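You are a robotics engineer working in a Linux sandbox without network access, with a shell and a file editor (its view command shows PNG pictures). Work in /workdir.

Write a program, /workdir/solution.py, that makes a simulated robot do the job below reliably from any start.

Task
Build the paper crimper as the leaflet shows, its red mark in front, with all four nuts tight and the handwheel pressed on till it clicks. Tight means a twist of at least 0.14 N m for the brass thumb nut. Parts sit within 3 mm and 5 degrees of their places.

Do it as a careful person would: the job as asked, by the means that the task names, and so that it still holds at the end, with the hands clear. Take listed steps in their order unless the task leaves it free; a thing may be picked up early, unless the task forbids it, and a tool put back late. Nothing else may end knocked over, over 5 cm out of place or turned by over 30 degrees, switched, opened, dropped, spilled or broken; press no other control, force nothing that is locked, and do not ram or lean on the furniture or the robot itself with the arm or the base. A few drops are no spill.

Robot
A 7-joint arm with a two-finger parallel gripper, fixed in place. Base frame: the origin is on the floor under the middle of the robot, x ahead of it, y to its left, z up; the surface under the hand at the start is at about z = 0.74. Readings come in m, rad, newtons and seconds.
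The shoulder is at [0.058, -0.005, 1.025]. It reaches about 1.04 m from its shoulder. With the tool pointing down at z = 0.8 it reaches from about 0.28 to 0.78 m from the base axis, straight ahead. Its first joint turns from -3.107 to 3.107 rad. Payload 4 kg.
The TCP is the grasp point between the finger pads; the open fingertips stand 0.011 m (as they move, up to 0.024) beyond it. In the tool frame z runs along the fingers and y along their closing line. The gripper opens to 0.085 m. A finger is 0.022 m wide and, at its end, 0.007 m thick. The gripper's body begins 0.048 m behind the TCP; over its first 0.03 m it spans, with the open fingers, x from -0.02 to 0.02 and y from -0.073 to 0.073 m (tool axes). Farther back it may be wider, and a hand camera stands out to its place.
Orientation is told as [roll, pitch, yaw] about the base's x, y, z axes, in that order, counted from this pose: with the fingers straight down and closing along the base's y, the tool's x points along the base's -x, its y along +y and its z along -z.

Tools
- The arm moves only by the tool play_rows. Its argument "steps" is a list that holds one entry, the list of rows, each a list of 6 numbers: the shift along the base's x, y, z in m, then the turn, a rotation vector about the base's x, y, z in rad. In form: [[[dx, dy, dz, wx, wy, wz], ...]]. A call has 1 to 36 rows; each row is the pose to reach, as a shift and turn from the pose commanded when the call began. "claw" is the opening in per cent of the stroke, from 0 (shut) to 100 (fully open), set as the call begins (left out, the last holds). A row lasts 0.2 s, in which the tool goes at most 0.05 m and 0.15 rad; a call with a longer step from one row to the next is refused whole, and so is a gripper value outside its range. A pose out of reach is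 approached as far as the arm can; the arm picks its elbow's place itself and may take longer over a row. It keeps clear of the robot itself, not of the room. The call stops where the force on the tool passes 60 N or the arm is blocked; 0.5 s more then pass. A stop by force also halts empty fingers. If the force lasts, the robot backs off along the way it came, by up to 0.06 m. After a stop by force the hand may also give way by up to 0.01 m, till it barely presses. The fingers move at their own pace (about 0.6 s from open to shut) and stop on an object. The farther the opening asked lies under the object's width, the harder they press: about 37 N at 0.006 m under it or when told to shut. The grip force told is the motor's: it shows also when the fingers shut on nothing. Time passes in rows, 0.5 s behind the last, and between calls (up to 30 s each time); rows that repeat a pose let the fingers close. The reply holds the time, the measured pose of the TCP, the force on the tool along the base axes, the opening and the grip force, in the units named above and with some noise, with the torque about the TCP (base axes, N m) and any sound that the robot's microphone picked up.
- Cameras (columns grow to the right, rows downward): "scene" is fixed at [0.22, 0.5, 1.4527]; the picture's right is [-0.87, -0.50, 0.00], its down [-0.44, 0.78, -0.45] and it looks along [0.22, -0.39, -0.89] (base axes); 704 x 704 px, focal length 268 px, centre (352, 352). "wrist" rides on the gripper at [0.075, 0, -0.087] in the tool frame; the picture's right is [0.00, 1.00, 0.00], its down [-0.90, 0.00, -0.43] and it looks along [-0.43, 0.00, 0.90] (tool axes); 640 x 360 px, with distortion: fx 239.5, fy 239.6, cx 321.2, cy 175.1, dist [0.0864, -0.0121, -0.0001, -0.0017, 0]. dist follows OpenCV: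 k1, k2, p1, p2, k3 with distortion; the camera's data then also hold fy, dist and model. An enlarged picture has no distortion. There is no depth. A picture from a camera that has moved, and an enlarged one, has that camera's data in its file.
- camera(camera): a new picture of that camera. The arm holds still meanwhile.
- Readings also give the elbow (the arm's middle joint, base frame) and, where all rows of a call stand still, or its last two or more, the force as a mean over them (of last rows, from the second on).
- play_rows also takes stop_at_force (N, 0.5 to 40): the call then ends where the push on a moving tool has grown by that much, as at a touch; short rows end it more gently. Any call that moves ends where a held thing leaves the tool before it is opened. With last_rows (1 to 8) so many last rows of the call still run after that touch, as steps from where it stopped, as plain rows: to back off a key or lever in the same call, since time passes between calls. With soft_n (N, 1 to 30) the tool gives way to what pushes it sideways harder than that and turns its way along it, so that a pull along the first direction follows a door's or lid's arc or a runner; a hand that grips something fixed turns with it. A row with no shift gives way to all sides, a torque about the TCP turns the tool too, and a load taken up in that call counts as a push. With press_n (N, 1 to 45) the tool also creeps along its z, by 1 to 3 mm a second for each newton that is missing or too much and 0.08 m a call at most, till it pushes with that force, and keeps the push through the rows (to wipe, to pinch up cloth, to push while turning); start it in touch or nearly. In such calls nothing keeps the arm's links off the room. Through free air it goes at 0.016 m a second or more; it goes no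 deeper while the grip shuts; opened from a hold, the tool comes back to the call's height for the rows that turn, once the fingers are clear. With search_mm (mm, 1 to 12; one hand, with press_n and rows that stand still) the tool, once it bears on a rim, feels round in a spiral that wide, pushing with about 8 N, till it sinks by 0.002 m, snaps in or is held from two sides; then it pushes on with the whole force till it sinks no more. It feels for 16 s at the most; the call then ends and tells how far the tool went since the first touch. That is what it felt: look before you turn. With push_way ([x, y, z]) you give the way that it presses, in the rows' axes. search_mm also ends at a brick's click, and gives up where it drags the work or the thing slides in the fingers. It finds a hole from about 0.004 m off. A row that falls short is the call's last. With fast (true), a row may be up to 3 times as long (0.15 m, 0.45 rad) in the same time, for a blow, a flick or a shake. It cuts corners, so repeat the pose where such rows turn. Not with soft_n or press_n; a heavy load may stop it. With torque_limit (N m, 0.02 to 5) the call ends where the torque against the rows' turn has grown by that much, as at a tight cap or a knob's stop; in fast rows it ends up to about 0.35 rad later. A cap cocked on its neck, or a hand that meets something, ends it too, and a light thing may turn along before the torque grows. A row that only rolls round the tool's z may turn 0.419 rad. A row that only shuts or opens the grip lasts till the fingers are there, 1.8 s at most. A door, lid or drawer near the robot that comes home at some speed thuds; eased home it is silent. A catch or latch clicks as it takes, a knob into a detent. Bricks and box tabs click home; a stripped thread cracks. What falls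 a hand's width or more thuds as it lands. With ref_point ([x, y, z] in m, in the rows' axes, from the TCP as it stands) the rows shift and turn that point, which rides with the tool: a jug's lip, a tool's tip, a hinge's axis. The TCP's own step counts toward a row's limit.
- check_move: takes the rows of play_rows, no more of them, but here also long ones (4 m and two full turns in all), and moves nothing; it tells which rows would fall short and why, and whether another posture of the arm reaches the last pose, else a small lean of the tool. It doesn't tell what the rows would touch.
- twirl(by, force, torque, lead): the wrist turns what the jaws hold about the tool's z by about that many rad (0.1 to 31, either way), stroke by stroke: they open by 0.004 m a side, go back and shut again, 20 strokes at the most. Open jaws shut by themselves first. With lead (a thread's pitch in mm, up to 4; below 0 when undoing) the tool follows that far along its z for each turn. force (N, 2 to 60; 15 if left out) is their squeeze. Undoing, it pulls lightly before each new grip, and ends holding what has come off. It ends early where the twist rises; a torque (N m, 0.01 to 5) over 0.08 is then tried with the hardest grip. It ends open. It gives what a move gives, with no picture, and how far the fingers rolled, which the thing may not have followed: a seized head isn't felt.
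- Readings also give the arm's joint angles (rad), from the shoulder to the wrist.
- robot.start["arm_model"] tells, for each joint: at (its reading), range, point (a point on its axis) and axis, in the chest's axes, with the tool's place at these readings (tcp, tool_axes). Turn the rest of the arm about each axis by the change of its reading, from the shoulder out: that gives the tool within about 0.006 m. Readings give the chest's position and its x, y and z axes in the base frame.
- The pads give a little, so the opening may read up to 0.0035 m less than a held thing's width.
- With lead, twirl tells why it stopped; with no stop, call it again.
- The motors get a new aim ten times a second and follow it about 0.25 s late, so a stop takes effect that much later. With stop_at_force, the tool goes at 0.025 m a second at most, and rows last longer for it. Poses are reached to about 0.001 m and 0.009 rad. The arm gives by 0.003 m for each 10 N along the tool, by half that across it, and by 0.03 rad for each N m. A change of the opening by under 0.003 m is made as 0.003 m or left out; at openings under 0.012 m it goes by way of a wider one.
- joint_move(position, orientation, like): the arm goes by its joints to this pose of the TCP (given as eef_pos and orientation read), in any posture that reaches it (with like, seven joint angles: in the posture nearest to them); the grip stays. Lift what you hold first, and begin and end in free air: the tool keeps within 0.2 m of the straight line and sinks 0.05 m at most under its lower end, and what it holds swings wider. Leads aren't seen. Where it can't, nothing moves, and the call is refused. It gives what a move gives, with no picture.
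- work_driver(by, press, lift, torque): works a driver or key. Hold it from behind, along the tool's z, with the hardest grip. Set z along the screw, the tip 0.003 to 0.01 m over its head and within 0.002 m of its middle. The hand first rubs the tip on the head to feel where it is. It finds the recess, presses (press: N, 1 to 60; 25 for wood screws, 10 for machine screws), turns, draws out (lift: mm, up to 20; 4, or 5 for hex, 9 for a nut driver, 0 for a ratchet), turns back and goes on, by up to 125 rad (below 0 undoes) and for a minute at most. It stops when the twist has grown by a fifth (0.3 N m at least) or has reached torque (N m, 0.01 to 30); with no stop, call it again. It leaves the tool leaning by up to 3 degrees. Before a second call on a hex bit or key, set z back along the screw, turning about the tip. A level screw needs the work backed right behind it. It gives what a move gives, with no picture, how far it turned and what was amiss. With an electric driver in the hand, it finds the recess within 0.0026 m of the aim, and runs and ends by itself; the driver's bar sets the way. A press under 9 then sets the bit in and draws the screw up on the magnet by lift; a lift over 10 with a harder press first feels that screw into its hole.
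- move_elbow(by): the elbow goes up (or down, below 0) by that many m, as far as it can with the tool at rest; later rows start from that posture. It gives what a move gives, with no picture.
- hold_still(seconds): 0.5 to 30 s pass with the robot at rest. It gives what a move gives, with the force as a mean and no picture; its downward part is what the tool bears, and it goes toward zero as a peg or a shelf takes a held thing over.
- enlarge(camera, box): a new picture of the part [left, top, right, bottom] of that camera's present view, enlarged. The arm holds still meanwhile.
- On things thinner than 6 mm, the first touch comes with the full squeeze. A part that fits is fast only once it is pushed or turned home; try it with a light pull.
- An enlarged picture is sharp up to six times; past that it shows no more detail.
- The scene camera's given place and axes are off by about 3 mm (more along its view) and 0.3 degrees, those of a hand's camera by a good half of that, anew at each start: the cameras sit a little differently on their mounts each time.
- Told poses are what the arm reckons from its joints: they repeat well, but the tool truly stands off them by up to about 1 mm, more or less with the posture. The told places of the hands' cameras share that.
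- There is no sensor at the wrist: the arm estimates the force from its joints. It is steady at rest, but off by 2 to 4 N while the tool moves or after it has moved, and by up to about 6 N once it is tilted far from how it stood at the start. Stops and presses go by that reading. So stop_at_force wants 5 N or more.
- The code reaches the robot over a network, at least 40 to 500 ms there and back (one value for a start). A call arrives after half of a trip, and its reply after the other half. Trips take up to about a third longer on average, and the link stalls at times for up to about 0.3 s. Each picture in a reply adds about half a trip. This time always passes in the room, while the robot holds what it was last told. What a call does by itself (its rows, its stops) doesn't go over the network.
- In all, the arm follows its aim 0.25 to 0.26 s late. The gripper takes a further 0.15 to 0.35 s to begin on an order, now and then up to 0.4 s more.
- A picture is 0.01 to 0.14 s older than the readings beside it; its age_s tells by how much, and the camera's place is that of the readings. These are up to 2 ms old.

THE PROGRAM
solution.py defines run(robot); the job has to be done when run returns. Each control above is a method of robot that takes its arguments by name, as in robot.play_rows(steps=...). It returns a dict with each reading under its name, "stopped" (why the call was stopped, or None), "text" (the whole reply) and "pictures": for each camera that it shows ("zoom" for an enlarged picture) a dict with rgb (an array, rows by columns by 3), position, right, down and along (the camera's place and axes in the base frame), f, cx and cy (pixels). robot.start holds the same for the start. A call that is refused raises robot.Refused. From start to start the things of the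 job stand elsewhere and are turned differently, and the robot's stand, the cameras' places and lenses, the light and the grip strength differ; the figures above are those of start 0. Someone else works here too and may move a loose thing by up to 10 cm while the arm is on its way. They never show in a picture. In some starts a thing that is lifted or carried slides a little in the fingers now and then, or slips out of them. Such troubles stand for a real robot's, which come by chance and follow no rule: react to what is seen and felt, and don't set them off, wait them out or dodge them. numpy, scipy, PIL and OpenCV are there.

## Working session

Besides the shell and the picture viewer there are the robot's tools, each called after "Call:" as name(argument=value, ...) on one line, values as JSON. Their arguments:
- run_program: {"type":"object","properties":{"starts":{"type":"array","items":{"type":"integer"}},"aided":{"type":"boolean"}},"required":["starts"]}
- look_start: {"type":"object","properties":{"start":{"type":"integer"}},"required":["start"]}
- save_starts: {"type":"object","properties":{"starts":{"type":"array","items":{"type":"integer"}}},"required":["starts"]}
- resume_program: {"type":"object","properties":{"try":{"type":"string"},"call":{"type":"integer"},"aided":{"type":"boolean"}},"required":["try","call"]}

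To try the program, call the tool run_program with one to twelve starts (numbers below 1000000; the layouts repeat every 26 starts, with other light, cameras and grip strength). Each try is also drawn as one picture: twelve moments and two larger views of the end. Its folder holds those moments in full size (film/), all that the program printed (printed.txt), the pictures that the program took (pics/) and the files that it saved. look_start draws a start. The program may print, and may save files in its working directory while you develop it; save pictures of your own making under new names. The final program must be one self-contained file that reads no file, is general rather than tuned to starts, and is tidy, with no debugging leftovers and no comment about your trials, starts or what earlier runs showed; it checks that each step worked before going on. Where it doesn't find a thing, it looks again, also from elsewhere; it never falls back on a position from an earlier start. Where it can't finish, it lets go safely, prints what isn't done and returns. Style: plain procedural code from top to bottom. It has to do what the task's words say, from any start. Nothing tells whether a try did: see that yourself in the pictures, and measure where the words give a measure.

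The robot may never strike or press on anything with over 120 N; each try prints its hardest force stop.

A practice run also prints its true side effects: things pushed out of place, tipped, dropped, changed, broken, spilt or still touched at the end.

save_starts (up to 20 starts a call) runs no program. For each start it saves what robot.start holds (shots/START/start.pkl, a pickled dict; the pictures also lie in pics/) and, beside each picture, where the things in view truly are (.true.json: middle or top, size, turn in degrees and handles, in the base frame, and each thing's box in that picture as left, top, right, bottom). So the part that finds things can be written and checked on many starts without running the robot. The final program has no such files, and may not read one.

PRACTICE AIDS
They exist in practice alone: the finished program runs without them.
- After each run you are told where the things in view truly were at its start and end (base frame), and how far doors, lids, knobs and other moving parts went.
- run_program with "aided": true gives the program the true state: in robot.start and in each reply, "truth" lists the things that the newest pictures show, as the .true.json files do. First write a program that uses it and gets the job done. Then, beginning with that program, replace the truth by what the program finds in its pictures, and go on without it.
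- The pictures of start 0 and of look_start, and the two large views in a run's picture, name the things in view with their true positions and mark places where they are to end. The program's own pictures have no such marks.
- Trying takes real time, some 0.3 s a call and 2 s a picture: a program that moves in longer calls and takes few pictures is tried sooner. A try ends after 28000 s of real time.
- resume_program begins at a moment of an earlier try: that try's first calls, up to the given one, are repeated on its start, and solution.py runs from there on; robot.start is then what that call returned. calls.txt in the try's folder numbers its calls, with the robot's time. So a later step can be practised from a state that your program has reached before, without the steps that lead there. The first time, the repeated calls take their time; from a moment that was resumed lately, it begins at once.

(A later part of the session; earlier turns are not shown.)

View /tmp/leafA.png

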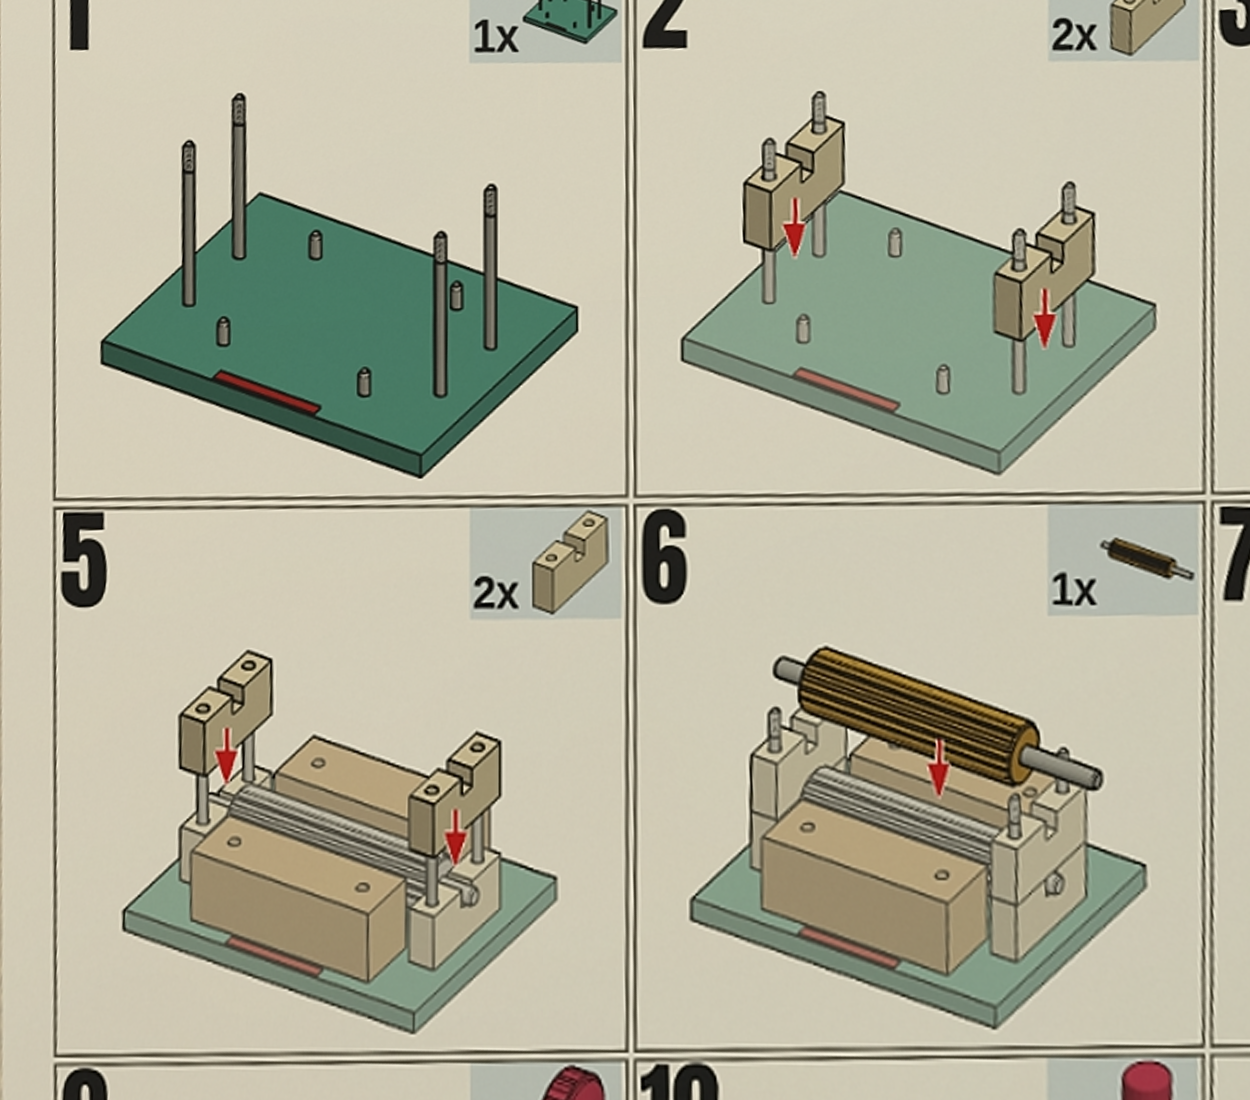

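View /tmp/leafB.png

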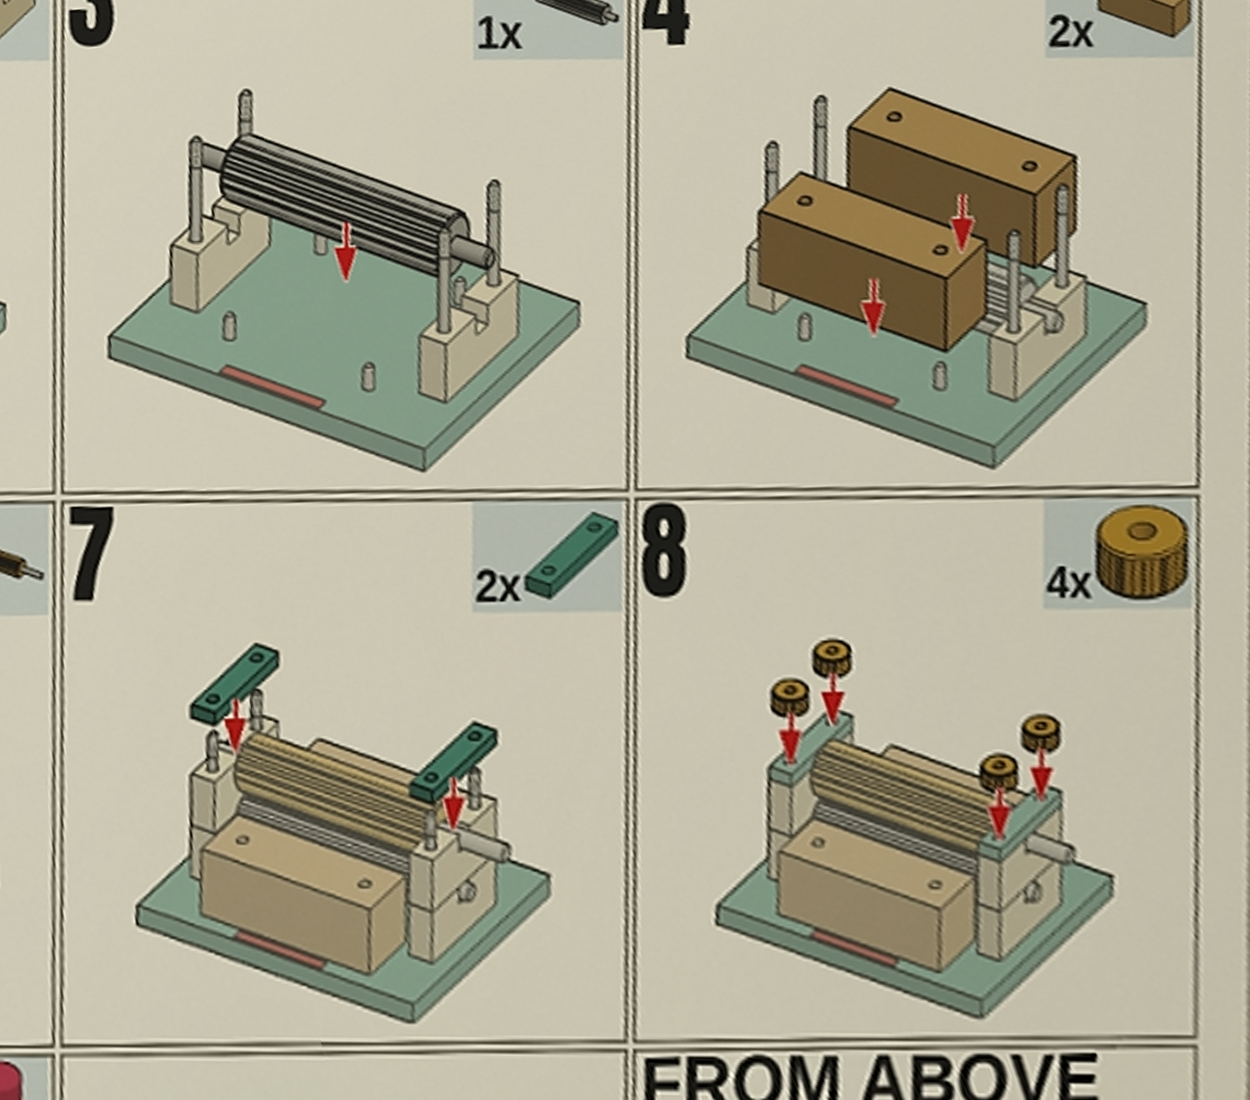

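View /tmp/leafC.png

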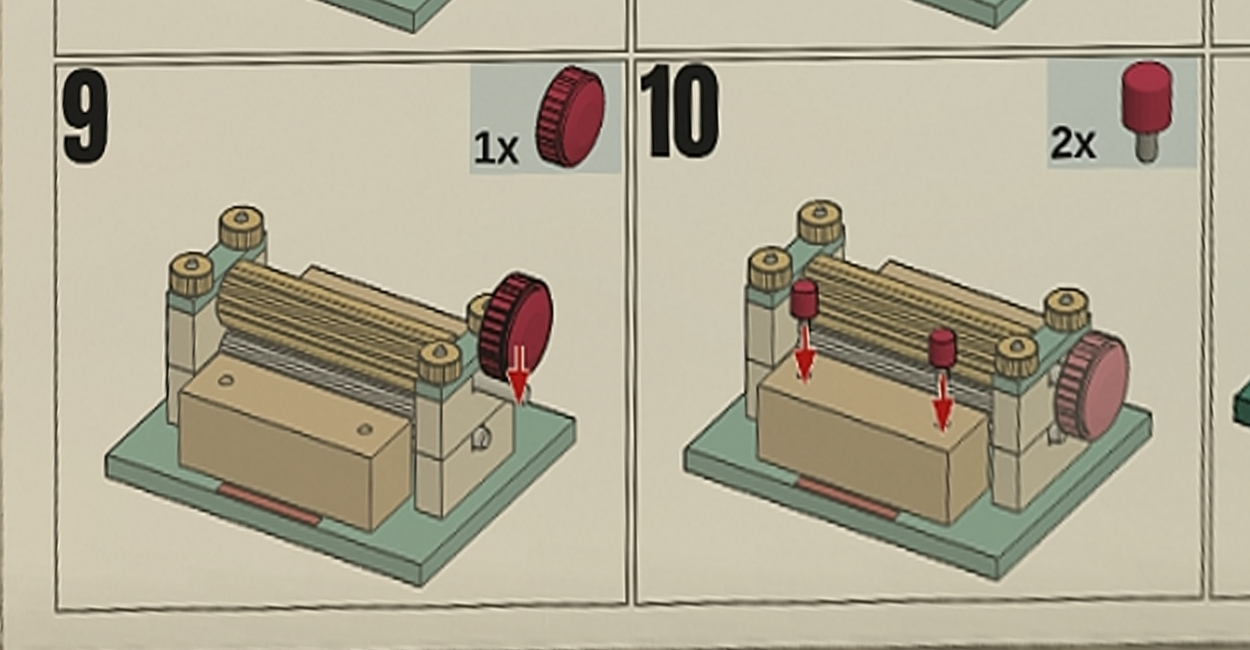

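View /tmp/leafD.png

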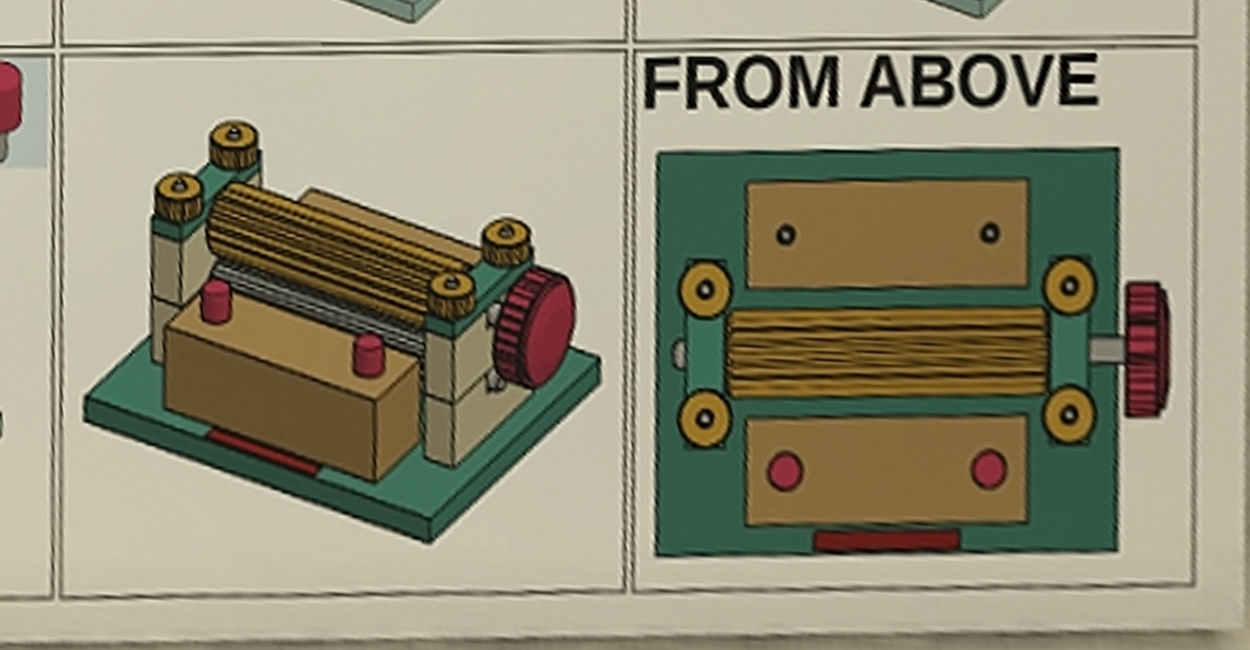

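View /workdir/runs/002_start0/pics/010_zoom.png

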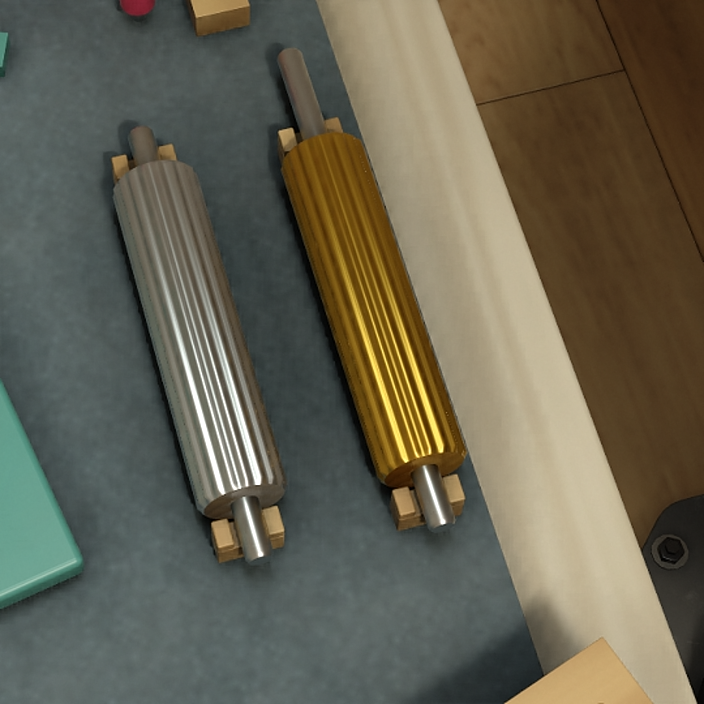

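View /workdir/runs/002_start0/pics/011_zoom.png

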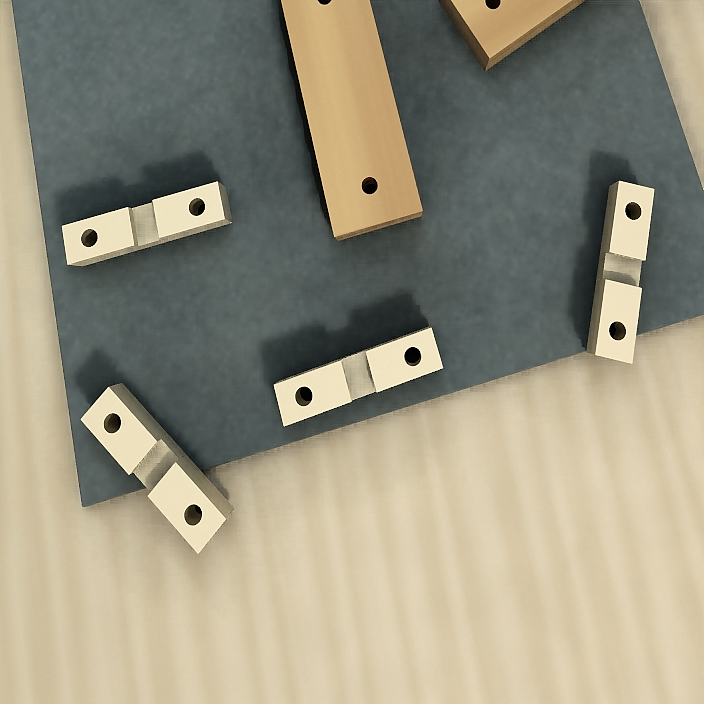

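```bash
cd /workdir; cat > /tmp/m.py <<'E'
import cv2, json, numpy as np, pickle
ims=[]
for s in range(1,13):
    st=pickle.load(open(f'shots/{s}/start.pkl','rb'))
    p=st['pictures']['scene']
    im=p['rgb'][:,:,::-1].copy(); cv2.putText(im,str(s),(10,40),0,1.3,(0,0,255),3)
    ims.append(im)
    print(s,st['eef_pos'],st['orientation'],p['position'],p['along'],p['f'],st['chest position'],st['joint angles'])
    w=st['pictures']['wrist']; print('   ',{k:v for k,v in w.items() if k!='rgb'})
for k in range(3):
    cv2.imwrite(f'/tmp/m{k}.png',np.vstack([np.hstack(ims[4*k:4*k+2]),np.hstack(ims[4*k+2:4*k+4])]))
for s in range(13):
    T=json.load(open(f'shots/{s}/pics/000_scene.true.json'))['things']+json.load(open(f'shots/{s}/pics/000_wrist.true.json'))['things']
    seen=set()
    print('---',s)
    for t in T:
        k=(t['name'],tuple(t['centre']))
        if k in seen: continue
        seen.add(k)
        if s<3 or t['name'] in('crimper base',) or 'wheel' in t['name'] or t['tilt'] not in (0,90): print(t['name'],t['centre'],t['size'],t['yaw'],t['tilt'],t['foot_top_z'])
E
python3 /tmp/m.py
```

```text
1 [0.1041, 0.4476, 1.0347] [0.002, -0.002, 0.002] [0.4    0.65   1.4527] [-0.212  -0.4275 -0.8788] 301.3 [-0.0001, 0.0, 1.0249] [1.452, 0.351, -0.026, 1.464, 0.01, 1.326, 1.662]
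    {'position': array([0.029 , 0.4475, 1.1223]), 'right': array([-1.e-04,  1.e+00,  2.e-04]), 'down': array([ 0.9021, -0.    ,  0.4317]), 'along': array([ 4.317e-01,  3.000e-04, -9.021e-01]), 'f': 239.5, 'cx': 321.2, 'cy': 175.1, 'fy': 239.6, 'dist': array([ 0.0864, -0.0121, -0.0001, -0.0017,  0.    ]), 'model': 'radial', 'age_s': 0.016}
2 [-0.0135, 0.3763, 1.0837] [0.002, 0.002, 0.002] [0.05   0.5    1.4527] [ 0.2605 -0.1613 -0.9519] 297.6 [0.0001, 0.0002, 1.025] [1.649, 0.176, -0.134, 1.543, 0.023, 1.422, 1.36]
    {'position': array([-0.0887,  0.3757,  1.1717]), 'right': array([-0.0017,  1.    ,  0.0033]), 'down': array([9.038e-01, 1.000e-04, 4.279e-01]), 'along': array([ 0.4279,  0.0037, -0.9038]), 'f': 239.5, 'cx': 321.2, 'cy': 175.1, 'fy': 239.6, 'dist': array([ 0.0864, -0.0121, -0.0001, -0.0017,  0.    ]), 'model': 'radial', 'age_s': 0.032}
3 [0.3549, 0.3605, 1.0356] [0.002, -0.002, -0.002] [0.05   0.5    1.2927] [ 0.4621 -0.071  -0.884 ] 242.3 [-0.0001, -0.0002, 1.0249] [0.826, 0.389, -0.086, 1.405, 0.033, 1.347, 2.229]
    {'position': array([0.2792, 0.3604, 1.1231]), 'right': array([0.0017, 1.    , 0.001 ]), 'down': array([ 0.9024, -0.002 ,  0.4311]), 'along': array([ 4.311e-01,  1.000e-04, -9.024e-01]), 'f': 239.5, 'cx': 321.2, 'cy': 175.1, 'fy': 239.6, 'dist': array([ 0.0864, -0.0121, -0.0001, -0.0017,  0.    ]), 'model': 'radial', 'age_s': 0.041}
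4 [0.4034, 0.2655, 1.098] [0.0, 0.0, 0.0] [0.22   0.65   1.4527] [ 0.2308 -0.4182 -0.8785] 287.5 [-0.0001, -0.0001, 1.0247] [0.572, 0.295, -0.115, 1.344, 0.033, 1.506, 2.456]
    {'position': array([0.3285, 0.2655, 1.1857]), 'right': array([-8.0e-04,  1.0e+00,  1.3e-03]), 'down': array([9.018e-01, 2.000e-04, 4.321e-01]), 'along': array([ 0.4321,  0.0015, -0.9018]), 'f': 239.5, 'cx': 321.2, 'cy': 175.1, 'fy': 239.6, 'dist': array([ 0.0864, -0.0121, -0.0001, -0.0017,  0.    ]), 'model': 'radial', 'age_s': 0.109}
5 [0.4193, 0.1428, 1.0854] [0.0, 0.0, 0.0] [0.22   0.65   1.2926] [ 0.4825 -0.2    -0.8527] 235.9 [-0.0001, -0.0, 1.0246] [-0.356, 0.314, -1.0, 1.508, 0.265, 1.464, 2.492]
    {'position': array([0.3444, 0.1427, 1.1728]), 'right': array([-0.0016,  1.    , -0.0015]), 'down': array([0.9025, 0.0021, 0.4307]), 'along': array([ 4.307e-01, -7.000e-04, -9.025e-01]), 'f': 239.5, 'cx': 321.2, 'cy': 175.1, 'fy': 239.6, 'dist': array([ 0.0864, -0.0121, -0.0001, -0.0017,  0.    ]), 'model': 'radial', 'age_s': 0.021}
6 [0.413, 0.1084, 1.0982] [-0.002, -0.002, -0.002] [0.4    0.5    1.4526] [ 0.0336 -0.3385 -0.9404] 244.9 [-0.0, 0.0, 1.0249] [-0.642, 0.398, -1.363, 1.518, 0.391, 1.539, 2.424]
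    {'position': array([0.338 , 0.1085, 1.186 ]), 'right': array([ 8.0e-04,  1.0e+00, -1.5e-03]), 'down': array([0.9017, 0.    , 0.4323]), 'along': array([ 0.4323, -0.0017, -0.9017]), 'f': 239.5, 'cx': 321.2, 'cy': 175.1, 'fy': 239.6, 'dist': array([ 0.0864, -0.0121, -0.0001, -0.0017,  0.    ]), 'model': 'radial', 'age_s': 0.092}
7 [0.2786, 0.3479, 0.9959] [0.0, 0.0, 0.0] [0.4    0.65   1.2927] [ 0.034  -0.3663 -0.9299] 261.4 [-0.0, -0.0001, 1.0247] [1.004, 0.293, -0.005, 1.677, 0.002, 1.171, 2.135]
    {'position': array([0.2037, 0.3477, 1.0839]), 'right': array([ 8.e-04,  1.e+00, -8.e-04]), 'down': array([ 9.026e-01, -4.000e-04,  4.305e-01]), 'along': array([ 0.4305, -0.001 , -0.9026]), 'f': 239.5, 'cx': 321.2, 'cy': 175.1, 'fy': 239.6, 'dist': array([ 0.0864, -0.0121, -0.0001, -0.0017,  0.    ]), 'model': 'radial', 'age_s': 0.117}
8 [0.4336, 0.1537, 1.0774] [0.0, -0.002, -0.002] [0.4    0.65   1.2927] [-0.0816 -0.4837 -0.8714] 235.9 [0.0, 0.0001, 1.0248] [-0.351, 0.403, -1.094, 1.477, 0.358, 1.477, 2.396]
    {'position': array([0.3583, 0.1537, 1.1651]), 'right': array([ 1.6e-03,  1.0e+00, -4.0e-04]), 'down': array([ 0.9022, -0.0012,  0.4315]), 'along': array([ 0.4315, -0.0011, -0.9022]), 'f': 239.5, 'cx': 321.2, 'cy': 175.1, 'fy': 239.6, 'dist': array([ 0.0864, -0.0121, -0.0001, -0.0017,  0.    ]), 'model': 'radial', 'age_s': 0.021}
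9 [0.4911, -0.1044, 1.0568] [0.002, 0.0, 0.0] [0.05   0.5    1.2927] [ 0.6203 -0.1706 -0.7656] 249.9 [-0.0, 0.0, 1.0247] [0.12, 0.342, 0.522, 1.442, -0.171, 1.403, -2.737]
    {'position': array([ 0.4159, -0.1042,  1.1447]), 'right': array([0.001 , 1.    , 0.0021]), 'down': array([ 0.9025, -0.0017,  0.4306]), 'along': array([ 0.4306,  0.0015, -0.9025]), 'f': 239.5, 'cx': 321.2, 'cy': 175.1, 'fy': 239.6, 'dist': array([ 0.0864, -0.0121, -0.0001, -0.0017,  0.    ]), 'model': 'radial', 'age_s': 0.119}
10 [0.3157, 0.3658, 1.0548] [0.002, -0.003, 0.0] [0.4    0.5    1.4527] [-0.1184  0.1872 -0.9752] 265.1 [0.0, -0.0001, 1.0248] [0.906, 0.333, -0.075, 1.426, 0.026, 1.381, 2.159]
    {'position': array([0.2402, 0.3657, 1.1426]), 'right': array([6.0e-04, 1.0e+00, 2.6e-03]), 'down': array([ 0.901 , -0.0017,  0.4338]), 'along': array([ 0.4338,  0.0021, -0.901 ]), 'f': 239.5, 'cx': 321.2, 'cy': 175.1, 'fy': 239.6, 'dist': array([ 0.0864, -0.0121, -0.0001, -0.0017,  0.    ]), 'model': 'radial', 'age_s': 0.052}
11 [0.521, 0.1544, 1.0873] [0.0, 0.0, -0.002] [0.4    0.5    1.4527] [-0.0082 -0.3141 -0.9494] 235.9 [0.0001, -0.0001, 1.0249] [-0.093, 0.52, -0.756, 1.169, 0.347, 1.578, 2.55]
    {'position': array([0.446 , 0.1544, 1.1749]), 'right': array([1.7e-03, 1.0e+00, 1.0e-04]), 'down': array([ 0.9022, -0.0015,  0.4313]), 'along': array([ 4.313e-01, -6.000e-04, -9.022e-01]), 'f': 239.5, 'cx': 321.2, 'cy': 175.1, 'fy': 239.6, 'dist': array([ 0.0864, -0.0121, -0.0001, -0.0017,  0.    ]), 'model': 'radial', 'age_s': 0.035}
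12 [0.4488, 0.099, 1.0333] [-0.002, 0.0, 0.0] [0.05   0.65   1.4527] [ 0.5808 -0.2453 -0.7762] 287.8 [-0.0002, 0.0001, 1.025] [-0.506, 0.442, -1.11, 1.597, 0.403, 1.356, 2.489]
    {'position': array([0.3738, 0.0989, 1.1212]), 'right': array([-5.e-04,  1.e+00, -8.e-04]), 'down': array([9.035e-01, 8.000e-04, 4.285e-01]), 'along': array([ 4.285e-01, -5.000e-04, -9.035e-01]), 'f': 239.5, 'cx': 321.2, 'cy': 175.1, 'fy': 239.6, 'dist': array([ 0.0864, -0.0121, -0.0001, -0.0017,  0.    ]), 'model': 'radial', 'age_s': 0.015}
--- 0
crimper base [0.51, 0.336, 0.798] [0.19, 0.15, 0.1] 145.0 0 [0.748, 0.848]
bearing block [0.146, 0.441, 0.764] [0.016, 0.07, 0.032] -162.0 0 [0.748, 0.78]
bearing block [0.283, 0.604, 0.764] [0.016, 0.07, 0.032] -102.0 0 [0.748, 0.78]
bearing block [0.339, 0.53, 0.764] [0.016, 0.07, 0.032] -45.0 0 [0.748, 0.78]
bearing block [0.226, 0.533, 0.764] [0.016, 0.07, 0.032] 138.0 0 [0.748, 0.78]
silver fluted roller [0.399, 0.236, 0.765] [0.031, 0.031, 0.176] 45.0 90 [0.746, 0.784]
gold fluted roller [0.358, 0.186, 0.765] [0.031, 0.031, 0.2] 45.0 90 [0.746, 0.784]
feed table [0.289, 0.438, 0.768] [0.116, 0.04, 0.041] -45.0 0 [0.748, 0.789]
paper guide peg [0.494, 0.121, 0.761] [0.014, 0.014, 0.026] 48.0 0 [0.748, 0.774]
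bearing cap [0.561, 0.179, 0.752] [0.016, 0.07, 0.008] -65.0 0 [0.748, 0.756]
feed table [0.231, 0.333, 0.768] [0.116, 0.04, 0.041] 63.0 0 [0.748, 0.789]
paper guide peg [0.545, 0.052, 0.761] [0.014, 0.014, 0.026] -92.0 0 [0.748, 0.774]
bearing cap [0.8, 0.149, 0.751] [0.016, 0.07, 0.008] 134.0 11 [0.74, 0.761]
brass thumb nut [0.692, 0.176, 0.753] [0.022, 0.021, 0.011] -45.0 0 [0.748, 0.759]
brass thumb nut [0.728, 0.141, 0.753] [0.022, 0.021, 0.011] -45.0 0 [0.748, 0.759]
brass thumb nut [0.634, 0.131, 0.753] [0.022, 0.021, 0.011] -5.0 0 [0.748, 0.759]
--- 1
crimper base [0.426, 0.454, 0.798] [0.19, 0.15, 0.1] -43.0 0 [0.748, 0.848]
bearing block [0.334, 0.622, 0.764] [0.016, 0.07, 0.032] 139.0 0 [0.748, 0.78]
bearing block [0.274, 0.65, 0.764] [0.016, 0.07, 0.032] -78.0 0 [0.748, 0.78]
bearing block [0.153, 0.672, 0.764] [0.016, 0.07, 0.032] -35.0 0 [0.748, 0.78]
bearing block [0.227, 0.49, 0.764] [0.016, 0.07, 0.032] 180.0 0 [0.748, 0.78]
silver fluted roller [0.341, 0.362, 0.765] [0.031, 0.031, 0.176] 47.0 90 [0.746, 0.784]
gold fluted roller [0.303, 0.31, 0.765] [0.031, 0.031, 0.2] 47.0 90 [0.746, 0.784]
feed table [0.226, 0.58, 0.768] [0.116, 0.04, 0.041] 137.0 0 [0.748, 0.789]
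paper guide peg [0.454, 0.291, 0.761] [0.014, 0.014, 0.026] 92.0 0 [0.748, 0.774]
bearing cap [0.441, 0.148, 0.751] [0.016, 0.07, 0.008] 135.0 12 [0.74, 0.762]
feed table [0.138, 0.509, 0.768] [0.116, 0.04, 0.041] 60.0 0 [0.748, 0.789]
paper guide peg [0.516, 0.114, 0.761] [0.014, 0.014, 0.026] 50.0 0 [0.748, 0.774]
bearing cap [0.591, 0.385, 0.752] [0.016, 0.07, 0.008] 30.0 0 [0.748, 0.756]
brass thumb nut [0.637, 0.313, 0.753] [0.022, 0.021, 0.011] -43.0 0 [0.748, 0.759]
brass thumb nut [0.673, 0.279, 0.753] [0.022, 0.021, 0.011] -43.0 0 [0.748, 0.759]
brass thumb nut [0.607, 0.272, 0.753] [0.022, 0.021, 0.011] 61.0 0 [0.748, 0.759]
--- 2
crimper base [0.378, 0.505, 0.798] [0.19, 0.15, 0.1] -44.0 0 [0.748, 0.848]
bearing block [0.19, 0.499, 0.764] [0.016, 0.07, 0.032] 136.0 0 [0.748, 0.78]
bearing block [0.179, 0.607, 0.764] [0.016, 0.07, 0.032] 1.0 0 [0.748, 0.78]
bearing block [0.264, 0.752, 0.762] [0.016, 0.07, 0.032] -50.0 11 [0.74, 0.785]
bearing block [0.099, 0.708, 0.764] [0.016, 0.07, 0.032] 67.0 0 [0.748, 0.78]
silver fluted roller [0.292, 0.414, 0.765] [0.031, 0.031, 0.176] 46.0 90 [0.746, 0.784]
gold fluted roller [0.253, 0.363, 0.765] [0.031, 0.031, 0.2] 46.0 90 [0.746, 0.784]
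feed table [0.178, 0.792, 0.768] [0.116, 0.04, 0.041] -17.0 0 [0.748, 0.789]
paper guide peg [0.388, 0.294, 0.761] [0.014, 0.014, 0.026] -27.0 0 [0.748, 0.774]
bearing cap [0.691, 0.329, 0.752] [0.016, 0.07, 0.008] -73.0 0 [0.748, 0.756]
feed table [0.119, 0.551, 0.768] [0.116, 0.04, 0.041] -44.0 0 [0.748, 0.789]
paper guide peg [0.392, 0.205, 0.761] [0.014, 0.014, 0.026] -116.0 0 [0.748, 0.774]
bearing cap [0.433, 0.355, 0.752] [0.016, 0.07, 0.008] -175.0 0 [0.748, 0.756]
brass thumb nut [0.587, 0.362, 0.753] [0.022, 0.021, 0.011] -44.0 0 [0.748, 0.759]
brass thumb nut [0.623, 0.327, 0.753] [0.022, 0.021, 0.011] -44.0 0 [0.748, 0.759]
brass thumb nut [0.546, 0.318, 0.753] [0.022, 0.021, 0.011] -44.0 0 [0.748, 0.759]
--- 3
crimper base [0.346, 0.466, 0.798] [0.19, 0.15, 0.1] -45.0 0 [0.748, 0.848]
bearing cap [0.55, 0.4, 0.749] [0.016, 0.07, 0.008] -145.0 23 [0.74, 0.758]
bearing cap [0.346, 0.162, 0.751] [0.016, 0.07, 0.008] 76.0 17 [0.74, 0.762]
--- 4
crimper base [0.452, 0.431, 0.798] [0.19, 0.15, 0.1] -45.0 0 [0.748, 0.848]
paper guide peg [0.733, 0.369, 0.747] [0.014, 0.014, 0.026] -41.0 91 [0.737, 0.757]
--- 5
crimper base [0.559, 0.429, 0.798] [0.19, 0.15, 0.1] 141.0 0 [0.748, 0.848]
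bearing block [0.428, 0.669, 0.761] [0.016, 0.07, 0.032] -112.0 16 [0.74, 0.782]
feed table [0.278, 0.699, 0.767] [0.116, 0.04, 0.041] 78.0 8 [0.74, 0.794]
--- 6
crimper base [0.452, 0.36, 0.798] [0.19, 0.15, 0.1] -45.0 0 [0.748, 0.848]
bearing cap [0.777, 0.176, 0.749] [0.016, 0.07, 0.008] 112.0 16 [0.74, 0.759]
--- 7
crimper base [0.452, 0.431, 0.798] [0.19, 0.15, 0.1] -45.0 0 [0.748, 0.848]
bearing block [0.417, 0.602, 0.763] [0.016, 0.07, 0.032] 81.0 17 [0.74, 0.786]
bearing cap [0.769, 0.241, 0.748] [0.016, 0.07, 0.008] -48.0 37 [0.74, 0.756]
bearing cap [0.477, 0.097, 0.75] [0.016, 0.07, 0.008] 81.0 14 [0.74, 0.76]
--- 8
crimper base [0.418, 0.454, 0.798] [0.19, 0.15, 0.1] -43.0 0 [0.748, 0.848]
bearing block [0.214, 0.76, 0.763] [0.016, 0.07, 0.032] -148.0 11 [0.74, 0.785]
--- 9
crimper base [0.487, 0.395, 0.798] [0.19, 0.15, 0.1] -45.0 0 [0.748, 0.848]
bearing block [0.278, 0.697, 0.762] [0.016, 0.07, 0.032] 29.0 10 [0.74, 0.784]
--- 10
crimper base [0.487, 0.537, 0.798] [0.19, 0.15, 0.1] -45.0 0 [0.748, 0.848]
bearing block [0.204, 0.513, 0.763] [0.016, 0.07, 0.032] -30.0 12 [0.74, 0.786]
bearing cap [0.452, 0.265, 0.749] [0.016, 0.07, 0.008] -127.0 26 [0.74, 0.758]
--- 11
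crimper base [0.487, 0.466, 0.798] [0.19, 0.15, 0.1] -45.0 0 [0.748, 0.848]
--- 12
crimper base [0.486, 0.431, 0.798] [0.19, 0.15, 0.1] -54.0 0 [0.748, 0.848]
bearing block [0.34, 0.69, 0.762] [0.016, 0.07, 0.032] 177.0 11 [0.74, 0.783]
bearing cap [0.518, 0.063, 0.751] [0.016, 0.07, 0.008] 80.0 15 [0.74, 0.761]
```

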